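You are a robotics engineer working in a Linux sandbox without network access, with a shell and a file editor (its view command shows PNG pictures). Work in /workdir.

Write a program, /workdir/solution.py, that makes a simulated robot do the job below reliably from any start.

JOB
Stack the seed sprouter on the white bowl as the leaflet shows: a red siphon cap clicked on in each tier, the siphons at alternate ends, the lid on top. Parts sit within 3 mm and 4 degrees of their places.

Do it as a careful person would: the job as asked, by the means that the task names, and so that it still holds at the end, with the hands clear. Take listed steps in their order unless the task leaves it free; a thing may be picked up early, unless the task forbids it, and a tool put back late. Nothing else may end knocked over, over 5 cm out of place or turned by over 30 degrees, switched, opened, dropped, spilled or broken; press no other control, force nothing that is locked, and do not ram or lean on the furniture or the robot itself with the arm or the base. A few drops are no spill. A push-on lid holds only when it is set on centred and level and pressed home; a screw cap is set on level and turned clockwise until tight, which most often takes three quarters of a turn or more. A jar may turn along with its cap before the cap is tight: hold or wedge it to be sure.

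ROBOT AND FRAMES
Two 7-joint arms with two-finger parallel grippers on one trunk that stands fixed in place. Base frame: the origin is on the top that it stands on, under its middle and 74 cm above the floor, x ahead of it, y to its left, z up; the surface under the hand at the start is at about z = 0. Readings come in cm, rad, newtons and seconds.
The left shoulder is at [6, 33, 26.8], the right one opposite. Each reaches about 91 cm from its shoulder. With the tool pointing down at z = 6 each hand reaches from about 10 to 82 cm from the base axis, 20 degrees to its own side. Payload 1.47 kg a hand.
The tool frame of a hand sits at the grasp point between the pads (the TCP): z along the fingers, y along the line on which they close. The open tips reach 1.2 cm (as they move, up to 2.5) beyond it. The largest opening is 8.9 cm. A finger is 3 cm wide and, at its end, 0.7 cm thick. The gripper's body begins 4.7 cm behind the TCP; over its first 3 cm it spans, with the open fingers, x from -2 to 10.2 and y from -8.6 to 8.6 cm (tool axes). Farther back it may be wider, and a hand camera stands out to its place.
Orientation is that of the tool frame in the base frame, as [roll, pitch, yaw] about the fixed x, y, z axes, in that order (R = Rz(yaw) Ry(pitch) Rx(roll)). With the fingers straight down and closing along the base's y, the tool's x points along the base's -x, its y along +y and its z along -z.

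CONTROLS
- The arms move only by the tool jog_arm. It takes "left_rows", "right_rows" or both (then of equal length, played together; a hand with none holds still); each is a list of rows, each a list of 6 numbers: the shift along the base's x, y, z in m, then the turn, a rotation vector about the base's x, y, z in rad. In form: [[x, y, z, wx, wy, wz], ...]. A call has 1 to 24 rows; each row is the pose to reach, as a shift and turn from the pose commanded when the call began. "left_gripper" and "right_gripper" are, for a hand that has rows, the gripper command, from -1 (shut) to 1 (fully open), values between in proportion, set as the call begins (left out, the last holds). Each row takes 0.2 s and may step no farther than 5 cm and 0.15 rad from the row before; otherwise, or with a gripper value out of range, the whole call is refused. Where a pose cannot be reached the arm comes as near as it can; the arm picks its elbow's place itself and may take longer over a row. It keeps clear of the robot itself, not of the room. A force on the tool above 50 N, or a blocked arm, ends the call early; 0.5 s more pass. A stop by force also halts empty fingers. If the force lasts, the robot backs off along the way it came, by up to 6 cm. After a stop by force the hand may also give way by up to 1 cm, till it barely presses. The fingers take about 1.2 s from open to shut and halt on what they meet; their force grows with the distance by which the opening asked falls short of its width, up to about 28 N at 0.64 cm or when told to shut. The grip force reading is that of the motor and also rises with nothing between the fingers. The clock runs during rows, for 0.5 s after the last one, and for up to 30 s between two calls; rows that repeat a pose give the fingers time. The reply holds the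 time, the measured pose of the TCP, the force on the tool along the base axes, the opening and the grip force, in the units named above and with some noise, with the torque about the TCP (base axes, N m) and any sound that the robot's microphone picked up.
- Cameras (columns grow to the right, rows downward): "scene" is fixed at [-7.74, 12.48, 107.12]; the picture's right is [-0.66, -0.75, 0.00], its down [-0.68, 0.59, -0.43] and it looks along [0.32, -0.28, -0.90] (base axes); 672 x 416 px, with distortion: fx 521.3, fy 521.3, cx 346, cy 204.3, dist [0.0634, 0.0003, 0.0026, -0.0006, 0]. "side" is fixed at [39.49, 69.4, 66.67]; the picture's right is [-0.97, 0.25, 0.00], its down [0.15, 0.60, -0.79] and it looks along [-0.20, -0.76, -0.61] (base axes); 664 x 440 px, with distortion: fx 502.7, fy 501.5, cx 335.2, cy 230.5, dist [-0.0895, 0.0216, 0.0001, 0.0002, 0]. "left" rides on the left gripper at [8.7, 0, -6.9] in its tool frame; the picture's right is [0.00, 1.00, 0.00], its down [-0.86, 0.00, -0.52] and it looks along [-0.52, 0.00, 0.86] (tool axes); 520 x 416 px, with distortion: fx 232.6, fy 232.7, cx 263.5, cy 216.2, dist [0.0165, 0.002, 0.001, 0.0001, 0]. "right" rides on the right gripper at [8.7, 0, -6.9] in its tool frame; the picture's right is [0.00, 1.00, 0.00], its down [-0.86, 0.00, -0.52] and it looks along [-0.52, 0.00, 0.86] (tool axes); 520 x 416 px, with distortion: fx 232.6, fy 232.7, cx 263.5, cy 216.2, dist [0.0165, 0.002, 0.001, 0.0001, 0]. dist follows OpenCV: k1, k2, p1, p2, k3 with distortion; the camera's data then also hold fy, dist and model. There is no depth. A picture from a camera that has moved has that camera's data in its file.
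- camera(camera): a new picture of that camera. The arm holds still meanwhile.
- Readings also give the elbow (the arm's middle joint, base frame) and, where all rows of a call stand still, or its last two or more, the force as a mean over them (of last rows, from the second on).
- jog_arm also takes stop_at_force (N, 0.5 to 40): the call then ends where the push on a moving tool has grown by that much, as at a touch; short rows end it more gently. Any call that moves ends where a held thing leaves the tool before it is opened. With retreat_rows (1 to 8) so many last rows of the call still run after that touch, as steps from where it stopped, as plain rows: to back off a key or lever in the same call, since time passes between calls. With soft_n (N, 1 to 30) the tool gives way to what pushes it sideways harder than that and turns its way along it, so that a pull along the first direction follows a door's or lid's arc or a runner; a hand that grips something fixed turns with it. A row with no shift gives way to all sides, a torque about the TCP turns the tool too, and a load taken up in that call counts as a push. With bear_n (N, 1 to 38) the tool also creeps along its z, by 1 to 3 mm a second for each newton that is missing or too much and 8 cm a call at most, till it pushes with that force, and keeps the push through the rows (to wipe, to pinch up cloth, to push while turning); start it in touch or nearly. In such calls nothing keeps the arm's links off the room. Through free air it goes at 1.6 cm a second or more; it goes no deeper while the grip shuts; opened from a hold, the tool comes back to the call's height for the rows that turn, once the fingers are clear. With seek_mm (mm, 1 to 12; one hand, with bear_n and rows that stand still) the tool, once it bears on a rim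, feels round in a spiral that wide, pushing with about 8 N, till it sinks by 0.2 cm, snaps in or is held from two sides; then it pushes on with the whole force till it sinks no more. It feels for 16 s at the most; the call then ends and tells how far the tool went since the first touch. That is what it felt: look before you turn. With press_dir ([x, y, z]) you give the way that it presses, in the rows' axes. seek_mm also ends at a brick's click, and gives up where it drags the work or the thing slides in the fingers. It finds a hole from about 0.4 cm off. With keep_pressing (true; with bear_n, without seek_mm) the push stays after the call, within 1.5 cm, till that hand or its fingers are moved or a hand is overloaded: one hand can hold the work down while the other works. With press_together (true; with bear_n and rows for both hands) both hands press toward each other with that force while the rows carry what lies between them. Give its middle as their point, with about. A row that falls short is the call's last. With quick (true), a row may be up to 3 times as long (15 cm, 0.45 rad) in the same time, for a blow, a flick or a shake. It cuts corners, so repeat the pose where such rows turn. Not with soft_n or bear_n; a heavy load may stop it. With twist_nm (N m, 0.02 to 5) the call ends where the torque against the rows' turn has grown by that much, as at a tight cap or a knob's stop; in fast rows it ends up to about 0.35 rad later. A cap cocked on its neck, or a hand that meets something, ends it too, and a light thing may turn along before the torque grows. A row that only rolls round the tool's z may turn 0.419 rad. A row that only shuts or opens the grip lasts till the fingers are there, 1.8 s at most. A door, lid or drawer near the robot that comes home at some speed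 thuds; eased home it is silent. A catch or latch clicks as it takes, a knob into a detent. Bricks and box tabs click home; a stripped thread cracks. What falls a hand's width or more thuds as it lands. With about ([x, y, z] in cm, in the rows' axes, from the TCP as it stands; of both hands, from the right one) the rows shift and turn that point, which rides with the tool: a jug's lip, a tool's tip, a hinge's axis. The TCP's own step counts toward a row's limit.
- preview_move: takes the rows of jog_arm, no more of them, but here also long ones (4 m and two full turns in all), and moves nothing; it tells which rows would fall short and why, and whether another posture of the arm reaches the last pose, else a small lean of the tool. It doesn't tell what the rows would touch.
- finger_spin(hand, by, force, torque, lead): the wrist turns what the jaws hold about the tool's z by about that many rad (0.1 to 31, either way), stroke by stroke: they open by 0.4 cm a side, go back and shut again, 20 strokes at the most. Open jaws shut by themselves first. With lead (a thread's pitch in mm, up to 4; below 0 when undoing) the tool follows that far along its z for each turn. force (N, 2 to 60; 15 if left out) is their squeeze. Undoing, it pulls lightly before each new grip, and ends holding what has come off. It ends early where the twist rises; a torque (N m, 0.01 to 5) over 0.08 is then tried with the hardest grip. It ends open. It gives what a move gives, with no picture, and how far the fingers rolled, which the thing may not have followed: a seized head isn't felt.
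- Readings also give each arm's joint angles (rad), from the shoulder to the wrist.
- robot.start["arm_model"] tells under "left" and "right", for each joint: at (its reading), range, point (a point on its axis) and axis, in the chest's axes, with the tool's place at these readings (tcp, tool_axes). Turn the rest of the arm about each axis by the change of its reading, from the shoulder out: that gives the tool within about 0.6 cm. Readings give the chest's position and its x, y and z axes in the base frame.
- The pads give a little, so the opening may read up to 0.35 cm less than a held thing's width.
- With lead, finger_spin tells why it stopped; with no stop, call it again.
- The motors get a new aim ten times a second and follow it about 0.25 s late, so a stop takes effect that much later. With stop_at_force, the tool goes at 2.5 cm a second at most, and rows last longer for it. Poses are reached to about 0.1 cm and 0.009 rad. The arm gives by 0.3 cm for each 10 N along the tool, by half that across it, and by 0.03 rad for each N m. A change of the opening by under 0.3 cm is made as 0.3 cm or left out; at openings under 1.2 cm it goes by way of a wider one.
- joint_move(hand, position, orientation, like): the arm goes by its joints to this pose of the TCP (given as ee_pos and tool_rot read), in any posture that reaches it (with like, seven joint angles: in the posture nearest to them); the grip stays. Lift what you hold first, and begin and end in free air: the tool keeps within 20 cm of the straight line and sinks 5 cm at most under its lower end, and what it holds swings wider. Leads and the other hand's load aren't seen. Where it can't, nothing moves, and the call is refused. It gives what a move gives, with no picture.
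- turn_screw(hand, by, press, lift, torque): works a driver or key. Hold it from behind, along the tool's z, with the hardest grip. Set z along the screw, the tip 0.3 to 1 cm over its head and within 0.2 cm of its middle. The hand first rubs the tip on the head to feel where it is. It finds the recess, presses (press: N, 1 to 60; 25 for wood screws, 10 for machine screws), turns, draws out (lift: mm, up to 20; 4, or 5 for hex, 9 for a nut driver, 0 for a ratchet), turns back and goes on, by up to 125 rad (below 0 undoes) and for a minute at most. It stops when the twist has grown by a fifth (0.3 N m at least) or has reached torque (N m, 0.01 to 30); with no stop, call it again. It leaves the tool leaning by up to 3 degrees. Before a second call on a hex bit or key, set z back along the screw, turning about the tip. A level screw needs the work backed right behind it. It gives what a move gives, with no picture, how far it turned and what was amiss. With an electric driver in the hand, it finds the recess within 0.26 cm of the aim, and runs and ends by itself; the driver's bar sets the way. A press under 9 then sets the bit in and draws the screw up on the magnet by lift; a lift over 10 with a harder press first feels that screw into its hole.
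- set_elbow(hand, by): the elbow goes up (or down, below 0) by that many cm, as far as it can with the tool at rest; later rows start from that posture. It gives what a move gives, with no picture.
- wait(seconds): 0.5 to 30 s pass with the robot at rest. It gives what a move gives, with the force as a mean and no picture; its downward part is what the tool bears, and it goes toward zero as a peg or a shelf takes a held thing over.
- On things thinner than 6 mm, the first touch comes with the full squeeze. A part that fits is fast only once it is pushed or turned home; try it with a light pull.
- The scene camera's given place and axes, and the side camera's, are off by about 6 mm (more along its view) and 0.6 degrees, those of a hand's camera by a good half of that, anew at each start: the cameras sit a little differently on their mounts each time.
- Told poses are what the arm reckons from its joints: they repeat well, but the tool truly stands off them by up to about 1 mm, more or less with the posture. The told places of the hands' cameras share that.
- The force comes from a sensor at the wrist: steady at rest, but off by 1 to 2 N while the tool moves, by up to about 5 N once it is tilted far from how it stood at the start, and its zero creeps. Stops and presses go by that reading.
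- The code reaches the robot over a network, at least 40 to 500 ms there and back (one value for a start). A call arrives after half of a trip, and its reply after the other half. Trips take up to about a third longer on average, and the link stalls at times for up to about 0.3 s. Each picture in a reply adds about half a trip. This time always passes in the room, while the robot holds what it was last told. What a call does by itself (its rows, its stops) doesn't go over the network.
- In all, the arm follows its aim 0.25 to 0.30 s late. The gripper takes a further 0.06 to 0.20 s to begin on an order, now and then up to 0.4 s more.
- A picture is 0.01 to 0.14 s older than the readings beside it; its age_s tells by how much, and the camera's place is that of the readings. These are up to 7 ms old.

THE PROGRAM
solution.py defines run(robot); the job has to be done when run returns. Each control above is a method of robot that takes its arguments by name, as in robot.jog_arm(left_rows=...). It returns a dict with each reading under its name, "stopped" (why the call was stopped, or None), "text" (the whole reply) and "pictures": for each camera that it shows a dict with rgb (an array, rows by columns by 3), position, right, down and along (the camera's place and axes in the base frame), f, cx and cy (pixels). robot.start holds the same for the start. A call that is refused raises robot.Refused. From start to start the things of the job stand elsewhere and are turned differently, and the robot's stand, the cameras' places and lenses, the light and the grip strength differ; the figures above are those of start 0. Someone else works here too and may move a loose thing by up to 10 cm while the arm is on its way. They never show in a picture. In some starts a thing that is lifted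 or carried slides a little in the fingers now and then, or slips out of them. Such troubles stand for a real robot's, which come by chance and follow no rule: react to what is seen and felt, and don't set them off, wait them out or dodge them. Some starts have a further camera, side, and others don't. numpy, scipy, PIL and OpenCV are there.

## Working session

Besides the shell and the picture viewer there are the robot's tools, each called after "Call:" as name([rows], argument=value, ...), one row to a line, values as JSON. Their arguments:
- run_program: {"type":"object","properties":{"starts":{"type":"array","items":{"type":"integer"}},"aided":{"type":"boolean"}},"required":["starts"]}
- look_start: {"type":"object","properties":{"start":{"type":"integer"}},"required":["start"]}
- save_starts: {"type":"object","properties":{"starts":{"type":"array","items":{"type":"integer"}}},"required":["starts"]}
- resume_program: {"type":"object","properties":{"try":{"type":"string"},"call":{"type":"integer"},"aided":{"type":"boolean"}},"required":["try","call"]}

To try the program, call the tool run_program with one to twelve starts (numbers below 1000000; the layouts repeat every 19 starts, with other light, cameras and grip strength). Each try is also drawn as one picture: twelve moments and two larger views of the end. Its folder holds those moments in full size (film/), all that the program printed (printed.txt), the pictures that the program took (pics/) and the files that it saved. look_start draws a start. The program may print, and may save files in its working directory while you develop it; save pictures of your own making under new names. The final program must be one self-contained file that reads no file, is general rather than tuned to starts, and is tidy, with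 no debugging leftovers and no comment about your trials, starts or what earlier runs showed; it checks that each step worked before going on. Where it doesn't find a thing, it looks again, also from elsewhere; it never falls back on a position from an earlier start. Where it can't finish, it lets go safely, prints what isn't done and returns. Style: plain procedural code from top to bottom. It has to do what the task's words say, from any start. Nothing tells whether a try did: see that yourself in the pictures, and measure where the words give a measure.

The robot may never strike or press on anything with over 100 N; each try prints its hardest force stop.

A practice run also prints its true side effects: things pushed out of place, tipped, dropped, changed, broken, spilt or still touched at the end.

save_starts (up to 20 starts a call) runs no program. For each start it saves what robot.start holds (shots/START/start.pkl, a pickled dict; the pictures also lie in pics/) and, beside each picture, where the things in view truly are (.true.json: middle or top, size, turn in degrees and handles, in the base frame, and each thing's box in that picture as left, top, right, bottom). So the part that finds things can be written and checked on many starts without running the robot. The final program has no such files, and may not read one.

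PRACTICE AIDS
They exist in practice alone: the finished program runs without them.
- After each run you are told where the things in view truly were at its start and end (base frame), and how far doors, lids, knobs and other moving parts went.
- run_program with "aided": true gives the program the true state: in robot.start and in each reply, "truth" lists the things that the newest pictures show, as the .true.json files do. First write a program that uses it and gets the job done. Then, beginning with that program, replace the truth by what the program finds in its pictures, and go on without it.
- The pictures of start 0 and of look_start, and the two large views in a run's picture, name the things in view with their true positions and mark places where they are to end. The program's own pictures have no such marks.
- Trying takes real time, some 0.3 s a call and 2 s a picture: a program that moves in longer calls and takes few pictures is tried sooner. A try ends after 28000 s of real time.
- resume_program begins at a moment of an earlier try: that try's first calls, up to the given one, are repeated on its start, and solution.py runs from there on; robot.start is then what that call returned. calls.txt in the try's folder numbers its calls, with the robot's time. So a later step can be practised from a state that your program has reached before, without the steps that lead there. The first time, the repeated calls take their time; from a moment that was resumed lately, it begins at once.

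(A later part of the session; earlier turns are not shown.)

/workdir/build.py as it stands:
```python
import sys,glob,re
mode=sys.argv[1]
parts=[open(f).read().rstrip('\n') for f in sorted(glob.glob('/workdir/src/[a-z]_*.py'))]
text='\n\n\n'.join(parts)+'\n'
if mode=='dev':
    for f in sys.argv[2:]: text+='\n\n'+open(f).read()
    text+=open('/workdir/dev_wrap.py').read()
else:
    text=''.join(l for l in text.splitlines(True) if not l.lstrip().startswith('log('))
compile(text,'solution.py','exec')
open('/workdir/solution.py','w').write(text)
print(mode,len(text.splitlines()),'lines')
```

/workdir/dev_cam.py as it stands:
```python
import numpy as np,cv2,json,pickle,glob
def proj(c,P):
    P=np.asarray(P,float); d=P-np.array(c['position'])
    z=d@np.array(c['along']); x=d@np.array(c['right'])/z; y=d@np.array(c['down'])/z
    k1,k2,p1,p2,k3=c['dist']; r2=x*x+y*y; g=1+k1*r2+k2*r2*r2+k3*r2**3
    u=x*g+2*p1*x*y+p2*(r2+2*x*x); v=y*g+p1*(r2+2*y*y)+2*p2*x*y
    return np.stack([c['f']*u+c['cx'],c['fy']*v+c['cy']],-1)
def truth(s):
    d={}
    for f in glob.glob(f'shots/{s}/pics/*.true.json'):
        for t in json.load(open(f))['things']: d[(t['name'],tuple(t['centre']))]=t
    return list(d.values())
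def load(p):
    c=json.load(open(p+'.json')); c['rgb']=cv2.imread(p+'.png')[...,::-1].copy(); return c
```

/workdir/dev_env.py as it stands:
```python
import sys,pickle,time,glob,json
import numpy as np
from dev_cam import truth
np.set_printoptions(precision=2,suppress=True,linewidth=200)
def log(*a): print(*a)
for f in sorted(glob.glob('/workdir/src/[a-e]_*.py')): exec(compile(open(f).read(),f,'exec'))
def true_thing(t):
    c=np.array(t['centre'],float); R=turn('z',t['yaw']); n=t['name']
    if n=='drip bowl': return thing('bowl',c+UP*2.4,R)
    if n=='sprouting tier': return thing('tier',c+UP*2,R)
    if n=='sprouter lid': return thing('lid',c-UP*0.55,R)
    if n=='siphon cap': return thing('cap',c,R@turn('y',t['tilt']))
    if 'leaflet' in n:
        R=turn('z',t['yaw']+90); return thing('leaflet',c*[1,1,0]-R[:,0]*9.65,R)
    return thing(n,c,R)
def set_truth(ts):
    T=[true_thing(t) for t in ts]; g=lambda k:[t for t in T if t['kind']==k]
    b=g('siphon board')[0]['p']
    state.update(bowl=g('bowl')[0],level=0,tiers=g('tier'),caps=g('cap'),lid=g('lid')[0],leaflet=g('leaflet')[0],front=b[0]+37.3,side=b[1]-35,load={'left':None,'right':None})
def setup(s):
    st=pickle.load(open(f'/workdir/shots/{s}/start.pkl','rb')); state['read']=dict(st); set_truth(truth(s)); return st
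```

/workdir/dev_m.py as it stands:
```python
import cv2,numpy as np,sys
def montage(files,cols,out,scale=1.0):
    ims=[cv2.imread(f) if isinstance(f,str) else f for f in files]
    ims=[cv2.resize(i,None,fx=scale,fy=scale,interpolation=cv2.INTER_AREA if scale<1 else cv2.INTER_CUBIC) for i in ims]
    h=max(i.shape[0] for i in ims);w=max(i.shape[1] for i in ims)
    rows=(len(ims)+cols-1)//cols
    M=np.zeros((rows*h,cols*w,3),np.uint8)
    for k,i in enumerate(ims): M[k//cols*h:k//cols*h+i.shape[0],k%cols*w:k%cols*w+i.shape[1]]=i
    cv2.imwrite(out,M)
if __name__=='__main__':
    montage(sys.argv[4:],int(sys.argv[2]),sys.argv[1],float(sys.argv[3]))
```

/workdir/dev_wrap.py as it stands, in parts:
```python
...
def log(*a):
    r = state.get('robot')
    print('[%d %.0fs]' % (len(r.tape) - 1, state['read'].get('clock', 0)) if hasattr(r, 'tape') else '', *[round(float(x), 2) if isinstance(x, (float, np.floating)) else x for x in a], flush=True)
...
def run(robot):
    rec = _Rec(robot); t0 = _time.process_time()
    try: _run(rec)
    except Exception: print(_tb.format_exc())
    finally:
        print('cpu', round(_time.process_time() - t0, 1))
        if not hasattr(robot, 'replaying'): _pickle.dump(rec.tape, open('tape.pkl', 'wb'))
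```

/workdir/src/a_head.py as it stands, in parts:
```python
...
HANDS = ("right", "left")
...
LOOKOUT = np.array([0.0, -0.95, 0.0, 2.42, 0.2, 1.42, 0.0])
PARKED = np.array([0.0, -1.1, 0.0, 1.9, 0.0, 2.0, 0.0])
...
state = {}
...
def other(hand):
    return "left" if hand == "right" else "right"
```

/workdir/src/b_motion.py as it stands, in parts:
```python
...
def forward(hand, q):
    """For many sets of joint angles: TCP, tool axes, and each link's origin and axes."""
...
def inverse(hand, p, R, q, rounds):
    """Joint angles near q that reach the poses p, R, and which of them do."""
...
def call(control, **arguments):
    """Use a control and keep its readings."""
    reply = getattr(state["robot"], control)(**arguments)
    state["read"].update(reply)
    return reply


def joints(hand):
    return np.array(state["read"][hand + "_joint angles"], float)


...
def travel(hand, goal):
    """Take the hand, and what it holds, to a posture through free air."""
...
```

Call:
run_program(starts=[19,21,25,27,31,34], aided=true)

```text
start 19: the program ran to its end; ended at 53 s after 39 calls; force stops 0; side effects: none; picture: runs/011_start19/film.png
truly, at the start (base frame, cm): drip bowl middle [23.4, -9.1, 2.4], turned -172.0 degrees; sprouting tier middle [25.7, 9.5, 2.9], turned -138.0 degrees; sprouting tier middle [34.5, 24.0, 2.9], turned -13.0 degrees; sprouting tier middle [29.9, -27.8, 2.9], turned 0.0 degrees; sprouter lid middle [36.8, -45.2, 2.4], turned -164.0 degrees; siphon cap middle [17.7, -28.4, 2.0], turned -90.0 degrees; siphon cap middle [19.1, -32.2, 1.8], turned 22.0 degrees; siphon cap middle [16.7, -36.2, 1.8], turned 101.0 degrees; sprouter leaflet middle [51.9, -10.0, 13.3], turned -93.0 degrees; tray board middle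 [27.7, 14.5, 0.5], turned -102.0 degrees; siphon board middle [26.9, -34.4, 0.5], turned -90.0 degrees
truly, at the end (base frame, cm): drip bowl middle [31.9, -11.6, 2.4], turned -171.0 degrees; sprouting tier middle [25.7, 9.5, 2.9], turned -138.0 degrees; sprouting tier middle [34.5, 24.0, 2.9], turned -13.0 degrees; sprouting tier middle [29.9, -27.8, 2.9], turned 0.0 degrees; sprouter lid middle [36.8, -45.2, 2.4], turned -164.0 degrees; siphon cap middle [17.7, -28.4, 2.0], turned -90.0 degrees; siphon cap middle [19.1, -32.2, 1.8], turned 22.0 degrees; siphon cap middle [16.7, -36.2, 1.8], turned 101.0 degrees; siphon board middle [26.9, -34.4, 0.5], turned -90.0 degrees; tray board middle [27.7, 14.5, 0.5], turned -102.0 degrees; sprouter leaflet middle [51.9, -10.0, 13.3], turned -93.0 degrees
[1 4s] True
[2 7s] True
[3 7s] PIC right survey
[4 7s] PIC left survey
[8 12s] PIC left bowl far 300 True 0.26 [ 1.11 -0.52  0.1   2.69 -0.09  0.43  0.24]
[10 14s] PIC left bowl side -67.0 True 0.13 [ 1.18  0.32  0.01  1.83 -0.    1.19  0.01]
[12 18s] PIC left bowl side -292.0 True 0.41 [ 1.13 -0.12 -0.07  2.44  0.22  0.7   2.08]
[14 20s] PIC left bowl near 0 True 0.56 [ 1.55  0.11 -0.09  2.36 -0.79  0.78  2.06]
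[16 23s] PIC left tier 60 True 0.44 [ 0.65 -0.32  0.13  2.76 -0.62  0.94  2.24]
[18 26s] PIC left tier 40 True 0.42 [ 1.23 -0.18  0.08  2.62 -0.56  1.02  2.38]
[20 28s] refused left [ 0.  -1.1  0.   1.9  0.   2.   0. ] it found no way there; nothing moved
[22 30s] PIC right bowl far 100 True 0.46 [ 1.   -1.08 -0.47  2.86  0.05  1.03 -1.07]
[24 34s] PIC right bowl side -52.0 True 0.5 [ 0.69 -0.56 -0.02  2.79  0.23  0.92  1.44]
[26 38s] PIC right bowl side -292.0 True 0.26 [ 1.03 -0.2  -0.04  2.45 -0.05  1.07 -0.16]
[28 41s] PIC right bowl near 140 True 0.68 [ 0.56 -0.21 -0.07  2.69  0.6   0.97 -2.38]
[30 44s] PIC right tier 100 True 0.46 [-0.24 -0.4  -0.09  2.81  0.5   1.07 -2.39]
[32 46s] PIC right lid 60 True 0.37 [-0.73 -0.15 -0.06  2.63  0.66  0.93 -2.31]
[34 49s] PIC right cap top 100 True 0.87 [-0.84 -0.62 -0.11  2.96  0.18  1.29 -2.76]
[34 49s] cap a no pose
[34 49s] cap b no pose
[36 50s] PIC right cap top 120 True 0.7 [-0.49 -0.53 -0.05  2.92  0.24  1.25 -2.76]
[36 50s] cap a no pose
[36 50s] cap b no pose
[38 52s] PIC right cap top 140 True 0.71 [-0.14 -0.56 -0.08  2.92  0.21  1.26 -2.76]
[38 52s] cap a no pose
[38 52s] cap b no pose
[39 52s] refused right [ 0.  -1.1  0.   1.9  0.   2.   0. ] it found no way there; nothing moved
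cpu 0.5

start 21: the program ran to its end; ended at 67 s after 53 calls; force stops 0; side effects: none; picture: runs/011_start21/film.png
truly, at the start (base frame, cm): drip bowl middle [40.4, -4.9, 2.4], turned 72.0 degrees; sprouting tier middle [36.6, 13.7, 2.9], turned 0.0 degrees; sprouting tier middle [32.2, 28.8, 2.9], turned 46.0 degrees; sprouting tier middle [39.9, -22.8, 2.9], turned 0.0 degrees; sprouter lid middle [43.1, -39.7, 2.4], turned 108.0 degrees; siphon cap middle [29.3, -24.1, 1.8], turned 12.0 degrees; siphon cap middle [28.1, -32.3, 1.8], turned -153.0 degrees; siphon cap middle [22.8, -35.8, 1.1], turned -156.0 degrees; siphon board middle [36.9, -29.4, 0.5], turned -90.0 degrees; sprouter leaflet middle [62.0, -8.0, 13.3], turned -88.0 degrees; tray board middle [36.6, 20.3, 0.5], turned -90.0 degrees
truly, at the end (base frame, cm): drip bowl middle [40.4, -4.9, 2.4], turned 72.0 degrees; sprouting tier middle [36.6, 13.7, 2.9], turned 0.0 degrees; sprouting tier middle [32.2, 28.8, 2.9], turned 46.0 degrees; sprouting tier middle [39.9, -22.8, 2.9], turned 0.0 degrees; sprouter lid middle [43.1, -39.7, 2.4], turned 108.0 degrees; siphon cap middle [29.3, -24.1, 1.8], turned 12.0 degrees; siphon cap middle [28.1, -32.3, 1.8], turned -153.0 degrees; siphon cap middle [22.8, -35.8, 1.1], turned -156.0 degrees; tray board middle [36.6, 20.3, 0.5], turned -90.0 degrees
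[1 4s] True
[2 7s] True
[3 7s] PIC right survey
[4 7s] PIC left survey
[8 11s] PIC left bowl far 320 True 0.26 [ 0.78 -0.3   0.08  2.52 -0.17  0.39  0.3 ]
[10 14s] PIC left bowl side 192.0 True 0.44 [ 0.95  0.12  0.02  2.16 -0.26  0.81 -1.79]
[12 17s] PIC left bowl side -48.0 True 0.27 [ 0.82  0.5   0.01  1.55 -0.    1.28  0.  ]
[14 21s] PIC left bowl near 60 True 0.62 [ 1.22  0.55 -0.15  1.69 -0.4   1.24  2.31]
[16 23s] PIC left tier 80 True 0.51 [ 0.59 -0.32  0.07  2.74 -0.53  1.05  2.4 ]
[18 24s] PIC left tier 40 True 0.37 [ 0.84 -0.16  0.1   2.62 -0.72  0.86  2.16]
[20 26s] refused left [ 0.  -1.1  0.   1.9  0.   2.   0. ] it found no way there; nothing moved
[23 30s] PIC right bowl far 40 True 0.24 [ 0.68 -0.57  0.01  2.73  0.03  0.44 -0.04]
[25 32s] PIC right bowl side 132.0 True 0.3 [ 0.84  0.03  0.02  2.24 -0.25  0.91 -1.29]
[27 35s] PIC right bowl side 12.0 True 0.29 [ 0.64  0.25 -0.03  1.92  0.09  1.15  0.36]
[29 38s] PIC right bowl near 300 True 0.62 [ 1.11  0.29 -0.13  2.08 -0.5   1.08  2.33]
[31 40s] PIC right tier 300 True 0.37 [ 0.65 -0.14  0.03  2.6  -0.69  0.91  2.23]
[33 41s] PIC right lid 260 True 0.4 [ 0.38  0.04 -0.2   2.4  -0.6   0.99  2.34]
[35 43s] PIC right cap top 240 True 0.62 [ 0.33 -0.41  0.07  2.86 -0.33  1.15  2.69]
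[37 46s] PIC right cap a 0 True 1.48 [ 0.47 -1.08 -0.74  3.04 -0.69  1.22  0.39]
[39 48s] PIC right cap b 340 True 1.18 [ 0.41 -1.07 -0.74  3.05 -0.66  1.2   0.67]
[41 50s] PIC right cap top 280 True 0.67 [ 0.54 -0.51  0.13  2.93 -0.5   1.03  2.36]
[43 54s] PIC right cap a 0 True 0.43 [ 0.03 -0.6  -0.    2.92  0.    0.89  0.03]
[45 55s] PIC right cap b 340 True 0.15 [-0.01 -0.62 -0.01  2.93  0.02  0.89  0.32]
[47 58s] PIC right cap top 300 True 0.62 [ 0.76 -0.42  0.16  2.87 -0.53  0.97  2.31]
[49 62s] PIC right cap a 0 True 0.32 [ 0.34 -0.48 -0.01  2.84  0.02  0.84  0.31]
[51 63s] PIC right cap b 340 True 0.07 [ 0.29 -0.5   0.    2.86  0.06  0.84  0.61]
[53 67s] joint_move right None [ 0.  -1.1  0.   1.9  0.   2.   0. ] [-1.66 -1.1  -0.01  1.8   0.51  2.4  -1.27]
cpu 0.6

start 25: the program ran to its end; ended at 57 s after 49 calls; force stops 0; side effects: none; picture: runs/011_start25/film.png
truly, at the start (base frame, cm): drip bowl middle [33.3, -3.4, 2.4], turned -72.0 degrees; sprouting tier middle [31.9, 18.6, 2.9], turned 10.0 degrees; sprouting tier middle [33.2, 30.3, 2.9], turned 10.0 degrees; sprouting tier middle [39.0, -22.3, 2.9], turned 6.0 degrees; sprouter lid middle [38.7, -41.9, 2.3], turned -16.0 degrees; siphon cap middle [29.0, -23.3, 1.8], turned 41.0 degrees; siphon cap middle [28.0, -28.9, 1.8], turned 22.0 degrees; siphon cap middle [19.5, -39.4, 0.9], turned -34.0 degrees; sprouter leaflet middle [62.2, -0.7, 13.3], turned -93.0 degrees; tray board middle [34.4, 23.8, 0.5], turned -80.0 degrees; siphon board middle [36.6, -29.2, 0.5], turned -84.0 degrees
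truly, at the end (base frame, cm): drip bowl middle [33.3, -3.4, 2.4], turned -72.0 degrees; sprouting tier middle [31.9, 18.6, 2.9], turned 10.0 degrees; sprouting tier middle [33.2, 30.3, 2.9], turned 10.0 degrees; sprouting tier middle [39.0, -22.3, 2.9], turned 6.0 degrees; sprouter lid middle [38.7, -41.9, 2.3], turned -16.0 degrees; siphon cap middle [29.0, -23.3, 1.8], turned 41.0 degrees; siphon cap middle [28.0, -28.9, 1.8], turned 22.0 degrees; siphon cap middle [19.5, -39.4, 0.9], turned -34.0 degrees; tray board middle [34.4, 23.8, 0.5], turned -80.0 degrees; sprouter leaflet middle [62.2, -0.7, 13.3], turned -93.0 degrees
[2 4s] True
[3 8s] True
[4 8s] PIC right survey
[5 8s] PIC left survey
[9 12s] PIC left bowl far 300 True 0.23 [ 0.96 -0.52 -0.06  2.7   0.11  0.43 -0.23]
[11 14s] PIC left bowl side -12.0 True 0.18 [0.82 0.26 0.   1.92 0.12 1.13 0.56]
[13 17s] PIC left bowl side -132.0 True 0.35 [ 1.14  0.12 -0.05  2.12 -0.21  0.98 -1.09]
[15 19s] PIC left bowl near 220 True 0.51 [ 0.47  0.24  0.16  2.17  0.6   0.98 -2.21]
[17 21s] PIC left tier 280 True 0.43 [-0.29 -0.43 -0.13  2.85  0.59  0.95 -2.21]
[19 22s] PIC left tier 240 True 0.4 [ 0.08 -0.2  -0.02  2.64  0.56  1.04 -2.4 ]
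[20 22s] refused left [ 0.  -1.1  0.   1.9  0.   2.   0. ] it found no way there; nothing moved
[23 26s] PIC right bowl far 40 True 0.29 [ 0.8  -0.76  0.08  2.84 -0.07  0.53  0.23]
[25 28s] PIC right bowl side 48.0 True 0.14 [ 0.81  0.15  0.01  2.05 -0.01  1.13  0.  ]
[27 31s] PIC right bowl side -192.0 True 0.38 [ 0.9  -0.23  0.1   2.54 -0.23  0.77 -1.78]
[29 33s] PIC right bowl near 140 True 0.46 [ 0.38  0.14  0.12  2.29  0.58  1.01 -2.34]
[31 35s] PIC right tier 100 True 0.33 [-0.06 -0.12 -0.02  2.57  0.65  0.96 -2.27]
[33 36s] PIC right lid 40 True 0.54 [-0.3  -0.36 -0.32  2.86  0.77  0.62 -1.94]
[35 38s] PIC right cap top 120 True 0.98 [-0.09 -0.41 -0.69  2.78 -0.06  1.19 -2.73]
[35 38s] cap a no pose
[35 38s] cap b no pose
[37 41s] PIC right cap top 100 True 0.48 [-0.32 -0.42 -0.07  2.86  0.49  1.06 -2.45]
[39 44s] PIC right cap a 20 True 0.41 [ 0.19 -0.59  0.01  2.92 -0.01  0.88 -0.14]
[41 46s] PIC right cap b 340 True 0.2 [ 0.12 -0.61 -0.    2.93  0.04  0.88  0.45]
[43 49s] PIC right cap top 300 True 0.62 [ 0.79 -0.4   0.16  2.85 -0.53  0.99  2.34]
[45 52s] PIC right cap a 0 True 0.32 [ 0.36 -0.48  0.01  2.85  0.03  0.84  0.34]
[47 54s] PIC right cap b 340 True 0.07 [ 0.34 -0.51 -0.02  2.87  0.05  0.83  0.64]
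cpu 0.6

start 27: the program ran to its end; ended at 110 s after 61 calls; force stops 0; side effects: none; picture: runs/011_start27/film.png
truly, at the start (base frame, cm): drip bowl middle [26.4, 11.2, 2.4], turned -37.0 degrees; sprouting tier middle [26.9, 28.0, 2.9], turned 0.0 degrees; sprouting tier middle [30.4, 46.3, 2.9], turned -162.0 degrees; sprouting tier middle [30.0, -7.1, 2.9], turned 0.0 degrees; sprouter lid middle [29.6, -23.4, 2.4], turned -55.0 degrees; siphon cap middle [19.3, -1.8, 1.8], turned 57.0 degrees; siphon cap middle [17.8, -13.7, 2.0], turned -90.0 degrees; siphon cap middle [10.7, -23.7, 0.9], turned 44.0 degrees; tray board middle [26.9, 34.6, 0.5], turned -90.0 degrees; sprouter leaflet middle [51.0, 11.7, 13.3], turned -92.0 degrees; siphon board middle [27.0, -13.7, 0.5], turned -90.0 degrees
truly, at the end (base frame, cm): drip bowl middle [26.4, 11.2, 2.4], turned -37.0 degrees; sprouting tier middle [26.9, 28.0, 2.9], turned 0.0 degrees; sprouting tier middle [30.4, 46.3, 2.9], turned -162.0 degrees; sprouting tier middle [30.0, -7.1, 2.9], turned 0.0 degrees; sprouter lid middle [29.6, -23.4, 2.4], turned -55.0 degrees; siphon cap middle [19.3, -1.8, 1.8], turned 57.0 degrees; siphon cap middle [17.8, -13.7, 2.0], turned -90.0 degrees; siphon cap middle [10.7, -23.7, 0.9], turned 44.0 degrees; tray board middle [26.9, 34.6, 0.5], turned -90.0 degrees; sprouter leaflet middle [51.0, 11.7, 13.3], turned -92.0 degrees
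[5 12s] True
[6 16s] True
[7 16s] PIC right survey
[8 16s] PIC left survey
[12 23s] PIC left bowl far 0 True 0.47 [ 1.12 -0.94  0.17  2.83 -0.42  1.1   1.4 ]
[14 26s] PIC left bowl side 23.0 True 0.18 [ 0.61 -0.34 -0.01  2.6   0.19  1.    0.88]
[16 30s] PIC left bowl side -97.0 True 0.29 [ 0.93 -0.27  0.06  2.53 -0.13  1.03 -0.63]
[18 34s] PIC left bowl near 240 True 0.58 [ 0.5  -0.32 -0.15  2.8   0.66  0.87 -2.22]
[20 37s] PIC left tier 320 True 0.55 [-0.84 -0.48 -0.17  2.9   0.6   0.89 -2.12]
[22 40s] PIC left tier 260 True 0.42 [-0.29 -0.52 -0.09  2.89  0.46  1.11 -2.4 ]
[23 40s] refused left [ 0.  -1.1  0.   1.9  0.   2.   0. ] it found no way there; nothing moved
[26 46s] PIC right bowl far 40 True 0.49 [ 1.04 -0.35  0.21  2.52 -0.41  0.54  0.86]
[28 49s] PIC right bowl side 68.0 True 0.14 [ 1.15  0.41 -0.01  1.68 -0.    1.24 -0.04]
[31 55s] PIC right bowl side -157.0 True 0.41 [ 1.11 -0.02  0.14  2.34 -0.22  0.71 -2.14]
[33 57s] PIC right bowl near 160 True 0.42 [ 0.66  0.38  0.21  1.97  0.5   1.06 -2.23]
[35 60s] PIC right tier 140 True 0.4 [ 0.4  -0.02  0.05  2.44  0.58  1.04 -2.38]
[37 63s] PIC right lid 140 True 0.59 [ 0.01 -0.12  0.    2.57  0.37  1.15 -2.67]
[40 70s] refused right [ 0.19  0.06 -0.08  2.7  -2.84 -0.9   0.21] it found no way there; nothing moved
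[41 70s] PIC right cap top 160 False 1.68 [-0.07  0.02  0.15  2.66 -2.05 -0.39 -0.49]
[41 70s] cap a no pose
[41 70s] cap b no pose
[45 79s] PIC right cap top 320 True 0.9 [ 1.43 -0.34  0.13  2.78 -0.43  1.09  2.52]
[49 87s] PIC right cap a 0 True 1.08 [ 0.25 -0.82  0.74  2.91  0.65  1.06  0.42]
[51 89s] PIC right cap b 340 True 0.9 [ 0.23 -0.89  0.74  2.94  0.7   1.09  0.71]
[54 96s] PIC right cap top 320 True 0.72 [ 1.54  0.06 -0.02  2.37 -0.48  1.11  2.52]
[56 100s] PIC right cap a 0 True 0.26 [ 1.05 -0.2   0.04  2.62  0.1   0.76  1.02]
[58 102s] PIC right cap b 340 True 0.1 [ 1.01 -0.24  0.07  2.66  0.13  0.73  1.33]
[61 108s]    STOPPED joint_move stopped (right hand): the arm was blocked (forearm on something outside); the commanded pose is now the measured one
[61 110s] joint_move right stopped (right hand): the arm was blocked (forearm on something outside); the commanded pose is now the measured one [ 0.  -1.1  0.   1.9  0.   2.   0. ] [ 0.25 -0.78  0.07  2.35 -0.27  1.06  0.87]
cpu 1.0

start 31: the program ran to its end; ended at 77 s after 50 calls; force stops 0; side effects: none; picture: runs/011_start31/film.png
truly, at the start (base frame, cm): drip bowl middle [32.6, 0.1, 2.4], turned 150.0 degrees; sprouting tier middle [35.0, 16.1, 2.9], turned -3.0 degrees; sprouting tier middle [39.1, 31.6, 2.9], turned -92.0 degrees; sprouting tier middle [35.2, -16.0, 2.9], turned 173.0 degrees; sprouter lid middle [34.9, -31.0, 2.4], turned 0.0 degrees; siphon cap middle [22.7, -18.4, 2.0], turned -90.0 degrees; siphon cap middle [22.7, -24.4, 2.0], turned -90.0 degrees; siphon cap middle [19.0, -27.5, 1.2], turned -170.0 degrees; sprouter leaflet middle [56.4, 0.1, 13.3], turned -90.0 degrees; siphon board middle [31.9, -24.4, 0.5], turned -90.0 degrees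; tray board middle [35.4, 22.7, 0.5], turned -93.0 degrees
truly, at the end (base frame, cm): drip bowl middle [25.2, 2.7, 2.4], turned 152.0 degrees; sprouting tier middle [35.0, 16.1, 2.9], turned -3.0 degrees; sprouting tier middle [39.1, 31.6, 2.9], turned -92.0 degrees; sprouting tier middle [35.2, -16.0, 2.9], turned 173.0 degrees; sprouter lid middle [34.9, -31.0, 2.4], turned 0.0 degrees; siphon cap middle [22.7, -18.4, 2.0], turned -90.0 degrees; siphon cap middle [22.7, -24.4, 2.0], turned -90.0 degrees; siphon cap middle [19.0, -27.5, 1.2], turned -170.0 degrees; tray board middle [35.4, 22.7, 0.5], turned -93.0 degrees; sprouter leaflet middle [56.4, 0.1, 13.3], turned -90.0 degrees
[2 5s] True
[3 9s] True
[4 9s] PIC right survey
[5 9s] PIC left survey
[9 14s] PIC left bowl far 300 True 0.23 [ 0.91 -0.66 -0.07  2.78  0.13  0.49 -0.3 ]
[11 17s] PIC left bowl side 270.0 True 0.18 [ 0.97  0.17  0.03  2.04 -0.12  1.11 -0.51]
[13 20s] PIC left bowl side 30.0 True 0.34 [ 0.83  0.02 -0.11  2.24  0.22  0.96  1.1 ]
[15 23s] PIC left bowl near 40 True 0.5 [ 1.29  0.18 -0.08  2.24 -0.59  1.    2.31]
[17 26s] PIC left tier 80 True 0.4 [ 0.42 -0.16  0.04  2.61 -0.64  0.96  2.29]
[19 29s] PIC left tier 60 True 0.39 [ 0.89 -0.09  0.04  2.53 -0.59  1.02  2.37]
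[21 33s] refused left [ 0.  -1.1  0.   1.9  0.   2.   0. ] it found no way there; nothing moved
[24 37s] PIC right bowl far 60 True 0.32 [ 0.91 -0.65 -0.07  2.78  0.13  0.49 -0.29]
[26 42s] PIC right bowl side 270.0 True 0.48 [ 0.75 -0.24  0.03  2.57  0.23  0.69  2.18]
[28 45s] PIC right bowl side 30.0 True 0.32 [0.78 0.2  0.06 1.99 0.05 1.13 0.29]
[30 49s] PIC right bowl near 320 True 0.62 [ 1.27  0.18 -0.06  2.23 -0.6   1.01  2.3 ]
[32 51s] PIC right tier 300 True 0.36 [ 0.91 -0.09  0.01  2.52 -0.59  1.02  2.37]
[34 53s] PIC right lid 280 True 0.4 [ 0.45 -0.26  0.09  2.73 -0.6   0.96  2.34]
[36 56s] PIC right cap top 260 True 0.75 [ 0.29 -0.56  0.68  2.88  0.06  1.18  2.52]
[36 56s] cap a no pose
[36 56s] cap b no pose
[38 58s] PIC right cap top 280 True 0.54 [ 0.35 -0.53  0.72  2.84 -0.05  1.1   2.36]
[40 61s] PIC right cap a 0 True 0.7 [ 0.41 -0.81  0.    3.03  0.03  0.99  0.39]
[42 63s] PIC right cap b 340 True 0.51 [ 0.37 -0.86  0.    3.05  0.05  1.    0.69]
[44 67s] PIC right cap top 320 True 0.66 [ 1.22 -0.53  0.13  2.93 -0.49  1.04  2.33]
[46 70s] PIC right cap a 20 True 0.4 [ 0.69 -0.62 -0.01  2.93  0.02  0.9   0.32]
[48 73s] PIC right cap b 340 True 0.34 [ 0.63 -0.69 -0.02  2.97  0.05  0.9   0.93]
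cpu 0.6

start 34: the program ran to its end; ended at 74 s after 53 calls; force stops 0; side effects: none; picture: runs/011_start34/film.png
truly, at the start (base frame, cm): drip bowl middle [29.4, 4.6, 2.4], turned -94.0 degrees; sprouting tier middle [27.5, 20.8, 2.9], turned -177.0 degrees; sprouting tier middle [27.9, 41.4, 2.9], turned 46.0 degrees; sprouting tier middle [34.1, -13.6, 2.9], turned -7.0 degrees; sprouter lid middle [34.5, -29.4, 2.4], turned -30.0 degrees; siphon cap middle [23.0, -7.8, 1.8], turned -33.0 degrees; siphon cap middle [22.9, -15.8, 1.8], turned -128.0 degrees; siphon cap middle [17.1, -21.2, 0.9], turned -83.0 degrees; sprouter leaflet middle [57.8, 3.6, 13.3], turned -89.0 degrees; siphon board middle [30.4, -19.8, 0.5], turned -97.0 degrees; tray board middle [29.9, 31.1, 0.5], turned -88.0 degrees
truly, at the end (base frame, cm): drip bowl middle [29.4, 4.6, 2.4], turned -94.0 degrees; sprouting tier middle [27.5, 20.8, 2.9], turned -177.0 degrees; sprouting tier middle [27.9, 41.4, 2.9], turned 46.0 degrees; sprouting tier middle [34.1, -13.6, 2.9], turned -7.0 degrees; sprouter lid middle [34.5, -29.4, 2.4], turned -30.0 degrees; siphon cap middle [23.0, -7.8, 1.8], turned -33.0 degrees; siphon cap middle [22.9, -15.8, 1.8], turned -128.0 degrees; siphon cap middle [17.1, -21.2, 0.9], turned -83.0 degrees; tray board middle [29.9, 31.1, 0.5], turned -88.0 degrees; sprouter leaflet middle [57.8, 3.6, 13.3], turned -89.0 degrees; siphon board middle [30.4, -19.8, 0.5], turned -97.0 degrees
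[3 6s] True
[4 10s] True
[5 10s] PIC right survey
[6 10s] PIC left survey
[10 15s] PIC left bowl far 300 True 0.27 [ 0.86 -0.94 -0.06  2.92  0.12  0.64 -0.3 ]
[12 18s] PIC left bowl side -34.0 True 0.17 [0.79 0.03 0.04 2.2  0.05 1.09 0.2 ]
[14 21s] PIC left bowl side -154.0 True 0.36 [ 1.04 -0.27  0.05  2.56 -0.24  0.85 -1.45]
[16 23s] PIC left bowl near 220 True 0.48 [ 0.56  0.02 -0.04  2.44  0.62  0.98 -2.36]
[18 26s] PIC left tier 300 True 0.49 [-0.85 -0.51 -0.12  2.9   0.5   1.05 -2.31]
[20 29s] PIC left tier 240 True 0.5 [ 0.07 -0.37 -0.09  2.78  0.49  1.07 -2.41]
[21 29s] refused left [ 0.  -1.1  0.   1.9  0.   2.   0. ] it found no way there; nothing moved
[25 36s] PIC right bowl far 60 True 0.26 [ 1.01 -0.58 -0.01  2.73  0.04  0.45 -0.08]
[27 38s] PIC right bowl side 26.0 True 0.17 [0.9  0.24 0.03 1.94 0.09 1.13 0.44]
[29 43s] joint_move right None [ 1.22 -0.05 -0.02  2.08 -0.21  1.16 -1.26] [ 0.95 -0.05  0.24  2.08 -0.19  1.16 -1.27]
[30 44s] joint_move right None [ 1.21  0.05 -0.03  2.21 -0.23  0.94 -1.22] [ 0.94  0.05  0.25  2.21 -0.25  0.94 -1.2 ]
[31 44s] PIC right bowl side -214.0 True 0.36 [ 0.94  0.05  0.25  2.21 -0.25  0.94 -1.2 ]
[33 47s] PIC right bowl near 140 True 0.51 [ 0.58  0.17  0.12  2.27  0.66  0.93 -2.21]
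[35 49s] PIC right tier 120 True 0.33 [ 0.31 -0.11 -0.11  2.55  0.62  0.98 -2.31]
[37 52s] PIC right lid 80 True 0.53 [-0.2  -0.37 -0.16  2.84  0.64  0.88 -2.21]
[39 54s] PIC right cap top 160 True 0.65 [ 0.32 -0.42 -0.06  2.87  0.3   1.16 -2.71]
[39 54s] cap a no pose
[39 54s] cap b no pose
[41 56s] PIC right cap top 140 True 0.45 [ 0.33 -0.31 -0.05  2.77  0.49  1.07 -2.49]
[43 60s] PIC right cap a 100 True 0.31 [ 0.86 -0.57  0.03  2.91 -0.05  0.85 -0.83]
[45 63s] PIC right cap b 340 True 0.39 [ 0.68 -0.59 -0.    2.92  0.08  0.84  0.97]
[47 66s] PIC right cap top 340 True 0.52 [ 1.27 -0.28  0.15  2.76 -0.64  0.89  2.24]
[49 69s] PIC right cap a 0 True 0.25 [ 0.89 -0.31  0.01  2.72  0.08  0.77  0.84]
[51 71s] PIC right cap b 340 True 0.1 [ 0.87 -0.34  0.02  2.75  0.1   0.75  1.16]
[53 73s] refused right [ 0.  -1.1  0.   1.9  0.   2.   0. ] it found no way there; nothing moved
cpu 0.7
```

```bash
cd /workdir && cat > ex8.py <<'E'
def jm(hand,q):
    q=np.array(q,float); tcp,tool=forward(hand,q)[:2]; q0=joints(hand); t0=state['read']['clock']
    try:
        r=call("joint_move", hand=hand, position=tcp[0].tolist(), like=q.tolist(), orientation=Rotation.from_matrix(tool[0]).as_euler("xyz").tolist())
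    except state['robot'].Refused as e:
        log('REFUSED',q0,'->',q,tcp[0]); return False
    d=np.abs(joints(hand)-q).max()
    log('ok ' if d<0.1 else 'OFF',q0,'->',q,joints(hand) if d>=0.1 else '',round(d,3),tcp[0],round(r['clock']-t0,1))
    return d<0.1
def run(robot):
    state.update(robot=robot,read=dict(robot.start),bowl=None,level=0,tiers=[],caps=[],lid=None,leaflet=None,front=62.0,side=-47.0,load={'left':None,'right':None})
    for h in HANDS: log(travel(h,LOOKOUT))
    h='left'
    mid=[0.6,-0.64,0.04,2.26,-0.28,1.51,1.19]
    for goal in (PARKED,[0,-1.0,0,1.9,0,1.9,0],[0,-0.9,0,2.0,0,1.8,0],[0,-0.9,0,2.2,0,1.6,0],[0,-0.7,0,1.7,0,2.0,0],LOOKOUT):
        jm(h,mid); jm(h,goal); jm(h,LOOKOUT)
    jm(h,PARKED); jm(h,LOOKOUT)
    for sw in (-0.9,-0.5,0.5,0.9):
        q,g=inverse(h,*forward(h,np.array(mid))[:2],np.array([mid])+[-sw,0,sw,0,0,0,0],30); jm(h,q[0])
    jm(h,LOOKOUT)
E
python build.py dev ex8.py
```

```text
dev 473 lines
```

Call:
run_program(starts=[22], aided=true)

```text
start 22: the program ran to its end; ended at 56 s after 28 calls; force stops 0; side effects: none; picture: runs/012_start22/film.png
truly, at the start (base frame, cm): drip bowl middle [38.8, -7.0, 2.4], turned -170.0 degrees; sprouting tier middle [34.8, 10.2, 2.9], turned -8.0 degrees; sprouting tier middle [36.9, 30.9, 2.9], turned -105.0 degrees; sprouting tier middle [39.9, -22.8, 2.9], turned 0.0 degrees; sprouter lid middle [43.2, -41.3, 2.4], turned -57.0 degrees; siphon cap middle [29.0, -20.4, 1.8], turned 62.0 degrees; siphon cap middle [27.7, -29.4, 2.0], turned -90.0 degrees; siphon cap middle [20.6, -35.3, 0.9], turned 68.0 degrees; sprouter leaflet middle [62.8, -2.1, 13.3], turned -90.0 degrees; siphon board middle [36.9, -29.4, 0.5], turned -90.0 degrees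; tray board middle [37.8, 19.9, 0.5], turned -93.0 degrees
truly, at the end (base frame, cm): drip bowl middle [38.8, -7.0, 2.4], turned -170.0 degrees; sprouting tier middle [34.8, 10.2, 2.9], turned -8.0 degrees; sprouting tier middle [36.9, 30.9, 2.9], turned -105.0 degrees; sprouting tier middle [39.9, -22.8, 2.9], turned 0.0 degrees; sprouter lid middle [43.2, -41.3, 2.4], turned -57.0 degrees; siphon cap middle [29.0, -20.4, 1.8], turned 62.0 degrees; siphon cap middle [27.7, -29.4, 2.0], turned -90.0 degrees; siphon cap middle [20.6, -35.3, 0.9], turned 68.0 degrees; siphon board middle [36.9, -29.4, 0.5], turned -90.0 degrees; tray board middle [37.8, 19.9, 0.5], turned -93.0 degrees
10 21s] ok  [ 0.01 -0.95 -0.01  2.42  0.2   1.42 -0.  ] -> [ 0.6  -0.64  0.04  2.26 -0.28  1.51  1.19]  0.01 [33.41 20.94 35.97] 2.4
[11 24s] ok  [ 0.6  -0.64  0.04  2.26 -0.28  1.51  1.19] -> [ 0.  -0.9  0.   2.   0.   1.8  0. ]  0.0 [26.61 33.   49.4 ] 2.4
[12 25s] ok  [ 0.  -0.9  0.   2.  -0.   1.8  0. ] -> [ 0.   -0.95  0.    2.42  0.2   1.42  0.  ]  0.01 [31.98 28.38 37.7 ] 1.5
[13 27s] ok  [ 0.01 -0.95 -0.    2.42  0.2   1.42  0.  ] -> [ 0.6  -0.64  0.04  2.26 -0.28  1.51  1.19]  0.01 [33.41 20.94 35.97] 2.4
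[14 30s] ok  [ 0.6  -0.64  0.04  2.27 -0.28  1.51  1.19] -> [ 0.  -0.9  0.   2.2  0.   1.6  0. ]  0.0 [30.53 33.   43.59] 2.3
[15 31s] ok  [ 0.  -0.9  0.   2.2 -0.   1.6  0. ] -> [ 0.   -0.95  0.    2.42  0.2   1.42  0.  ]  0.01 [31.98 28.38 37.7 ] 1.3
[16 33s] ok  [ 0.01 -0.95 -0.    2.42  0.19  1.42  0.01] -> [ 0.6  -0.64  0.04  2.26 -0.28  1.51  1.19]  0.01 [33.41 20.94 35.97] 2.4
[17 36s] ok  [ 0.61 -0.64  0.04  2.26 -0.28  1.51  1.19] -> [ 0.  -0.7  0.   1.7  0.   2.   0. ]  0.0 [26.78 33.   54.24] 2.4
[18 38s] ok  [-0.  -0.7  0.   1.7  0.   2.   0. ] -> [ 0.   -0.95  0.    2.42  0.2   1.42  0.  ]  0.01 [31.98 28.38 37.7 ] 1.9
[19 40s] ok  [ 0.01 -0.95  0.    2.42  0.2   1.42  0.01] -> [ 0.6  -0.64  0.04  2.26 -0.28  1.51  1.19]  0.0 [33.41 20.94 35.97] 2.5
[20 42s] ok  [ 0.6  -0.64  0.04  2.26 -0.28  1.51  1.19] -> [ 0.   -0.95  0.    2.42  0.2   1.42  0.  ]  0.01 [31.98 28.38 37.7 ] 2.3
[21 44s] ok  [ 0.01 -0.95 -0.    2.42  0.2   1.42  0.  ] -> [ 0.   -0.95  0.    2.42  0.2   1.42  0.  ]  0.01 [31.98 28.38 37.7 ] 1.1
[22 45s] ok  [ 0.01 -0.95 -0.    2.42  0.19  1.42  0.01] -> [ 0.  -1.1  0.   1.9  0.   2.   0. ]  0.01 [16.87 33.   53.46] 1.7
[23 47s] ok  [-0.01 -1.1  -0.    1.9   0.01  2.   -0.01] -> [ 0.   -0.95  0.    2.42  0.2   1.42  0.  ]  0.02 [31.98 28.38 37.7 ] 1.7
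[24 50s] ok  [ 0.02 -0.95 -0.01  2.42  0.19  1.41  0.01] -> [ 1.27 -0.71 -0.39  2.23 -0.54  1.67  1.49]  0.09 [33.41 20.94 35.97] 2.6
[25 51s] ok  [ 1.18 -0.69 -0.34  2.24 -0.51  1.64  1.45] -> [ 1.04 -0.66 -0.25  2.24 -0.45  1.6   1.38]  0.08 [33.41 20.94 35.97] 1.2
[26 53s] ok  [ 1.12 -0.68 -0.3   2.24 -0.48  1.62  1.42] -> [ 0.18 -0.69  0.32  2.27 -0.1   1.46  0.99]  0.01 [33.41 20.94 35.97] 2.1
[27 54s] ok  [ 0.17 -0.69  0.32  2.27 -0.09  1.46  0.98] -> [-0.01 -0.74  0.44  2.27  0.    1.46  0.88]  0.01 [33.41 20.94 35.97] 1.2
[28 56s] ok  [-0.   -0.74  0.43  2.27 -0.    1.46  0.88] -> [ 0.   -0.95  0.    2.42  0.2   1.42  0.  ]  0.01 [31.98 28.38 37.7 ] 2.0
cpu 0.1
```

```bash
cd /workdir && head -12 runs/012_start22/printed.txt; python - <<'E'
from dev_env import *
for r in ('011_start25','011_start21','011_start27'):
    tape=pickle.load(open(f'runs/{r}/tape.pkl','rb'))
    for i,(n,kw,rep) in enumerate(tape):
        if n=='joint_move' and (isinstance(rep,str) or np.abs(np.array(kw['like'])-rep[kw['hand']+'_joint angles']).max()>0.12):
            prev=[t for t in tape[:i] if not isinstance(t[2],str) and t[0]!='camera'][-1][2]
            h=kw['hand']; a=np.array(prev[h+'_joint angles']); b=np.array(kw['like'])
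            L=np.linspace(a,b,21); tcp=forward(h,L)[0]; ch=np.linspace(tcp[0],tcp[-1],21)
            print(r,i,h,a,b,rep if isinstance(rep,str) else np.array(rep[h+'_joint angles']),np.linalg.norm(tcp-ch,axis=1).max().round(1), 'other',np.array(prev[other(h)+'_joint angles']))
E
```

```text
[2 5s] True
[3 9s] True
[4 11s] ok  [-0.   -0.95  0.    2.42  0.2   1.42  0.  ] -> [ 0.6  -0.64  0.04  2.26 -0.28  1.51  1.19]  0.0 [33.41 20.94 35.97] 2.4
[5 11s] REFUSED [ 0.6  -0.64  0.04  2.26 -0.28  1.51  1.19] -> [ 0.  -1.1  0.   1.9  0.   2.   0. ] [16.87 33.   53.46]
[6 14s] ok  [ 0.6  -0.64  0.04  2.26 -0.28  1.51  1.19] -> [ 0.   -0.95  0.    2.42  0.2   1.42  0.  ]  0.01 [31.98 28.38 37.7 ] 2.6
[7 16s] ok  [ 0.01 -0.95 -0.    2.42  0.2   1.42  0.01] -> [ 0.6  -0.64  0.04  2.26 -0.28  1.51  1.19]  0.0 [33.41 20.94 35.97] 2.4
[8 16s] REFUSED [ 0.6  -0.64  0.04  2.26 -0.28  1.51  1.19] -> [ 0.  -1.   0.   1.9  0.   1.9  0. ] [21.63 33.   53.68]
[9 19s] ok  [ 0.6  -0.64  0.04  2.26 -0.28  1.51  1.19] -> [ 0.   -0.95  0.    2.42  0.2   1.42  0.  ]  0.01 [31.98 28.38 37.7 ] 2.6
[10 21s] ok  [ 0.01 -0.95 -0.01  2.42  0.2   1.42 -0.  ] -> [ 0.6  -0.64  0.04  2.26 -0.28  1.51  1.19]  0.01 [33.41 20.94 35.97] 2.4
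[11 24s] ok  [ 0.6  -0.64  0.04  2.26 -0.28  1.51  1.19] -> [ 0.  -0.9  0.   2.   0.   1.8  0. ]  0.0 [26.61 33.   49.4 ] 2.4
[12 25s] ok  [ 0.  -0.9  0.   2.  -0.   1.8  0. ] -> [ 0.   -0.95  0.    2.42  0.2   1.42  0.  ]  0.01 [31.98 28.38 37.7 ] 1.5
[13 27s] ok  [ 0.01 -0.95 -0.    2.42  0.2   1.42  0.  ] -> [ 0.6  -0.64  0.04  2.26 -0.28  1.51  1.19]  0.01 [33.41 20.94 35.97] 2.4Traceback (most recent call last):
  File "<stdin>", line 3, in <module>
FileNotFoundError: [Errno 2] No such file or directory: 'runs/011_start25/tape.pkl'
```

```bash
cd /workdir && ls runs/011_start25 runs/011_start25/* | head -30; find . -name 'tape*'; cat runs/011_start25/calls.txt | tail -5
```

```text
runs/011_start25/calls.txt
runs/011_start25/film.png
runs/011_start25/printed.txt
runs/011_start25/solution.py

runs/011_start25:
calls.txt
film
film.png
pics
printed.txt
solution.py

runs/011_start25/film:
00_0s.png
01_8s.png
02_9s.png
03_14s.png
04_19s.png
05_24s.png
06_31s.png
07_36s.png
08_44s.png
09_52s.png
10_57s.png
11_57s.png

runs/011_start25/pics:
000_left.json
000_left.png
44 52.3 s camera
45 53.5 s joint_move
46 53.6 s camera
47 55.1 s joint_move
48 57.3 s joint_move
```

```bash
cd /workdir && sed -i "s/if not hasattr(robot, 'replaying')/if getattr(robot, 'replaying', 0) is not True/" dev_wrap.py && python - <<'E'
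import re,glob
from dev_m import montage
fs=[]
for s in (19,21,25,27,31,34):
    d=f'runs/011_start{s}'
    for l in open(d+'/printed.txt'):
        m=re.match(r'\[(\d+) \d+s\] PIC (\w+) survey',l)
        if m: fs.append(f'{d}/pics/{int(m[1]):03d}_{m[2]}.png')
montage(fs,4,'v/a.png',0.85)
E
```

```text
[ WARN:0@0.008] global loadsave.cpp:275 findDecoder imread_('runs/011_start19/pics/003_right.png'): can't open/read file: check file path/integrity
[ WARN:0@0.008] global loadsave.cpp:275 findDecoder imread_('runs/011_start19/pics/004_left.png'): can't open/read file: check file path/integrity
[ WARN:0@0.008] global loadsave.cpp:275 findDecoder imread_('runs/011_start21/pics/003_right.png'): can't open/read file: check file path/integrity
[ WARN:0@0.008] global loadsave.cpp:275 findDecoder imread_('runs/011_start21/pics/004_left.png'): can't open/read file: check file path/integrity
[ WARN:0@0.008] global loadsave.cpp:275 findDecoder imread_('runs/011_start25/pics/004_right.png'): can't open/read file: check file path/integrity
[ WARN:0@0.008] global loadsave.cpp:275 findDecoder imread_('runs/011_start25/pics/005_left.png'): can't open/read file: check file path/integrity
[ WARN:0@0.008] global loadsave.cpp:275 findDecoder imread_('runs/011_start27/pics/007_right.png'): can't open/read file: check file path/integrity
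[ WARN:0@0.008] global loadsave.cpp:275 findDecoder imread_('runs/011_start27/pics/008_left.png'): can't open/read file: check file path/integrity
[ WARN:0@0.008] global loadsave.cpp:275 findDecoder imread_('runs/011_start31/pics/004_right.png'): can't open/read file: check file path/integrity
[ WARN:0@0.008] global loadsave.cpp:275 findDecoder imread_('runs/011_start31/pics/005_left.png'): can't open/read file: check file path/integrity
[ WARN:0@0.008] global loadsave.cpp:275 findDecoder imread_('runs/011_start34/pics/005_right.png'): can't open/read file: check file path/integrity
[ WARN:0@0.008] global loadsave.cpp:275 findDecoder imread_('runs/011_start34/pics/006_left.png'): can't open/read file: check file path/integrity
Traceback (most recent call last):
  File "<stdin>", line 9, in <module>
  File "/workdir/dev_m.py", line 4, in montage
    ims=[cv2.resize(i,None,fx=scale,fy=scale,interpolation=cv2.INTER_AREA if scale<1 else cv2.INTER_CUBIC) for i in ims]
         ~~~~~~~~~~^^^^^^^^^^^^^^^^^^^^^^^^^^^^^^^^^^^^^^^^^^^^^^^^^^^^^^^^^^^^^^^^^^^^^^^^^^^^^^^^^^^^^^^
cv2.error: OpenCV(4.12.0) /io/opencv/modules/imgproc/src/resize.cpp:4208: error: (-215:Assertion failed) !ssize.empty() in function 'resize'
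```

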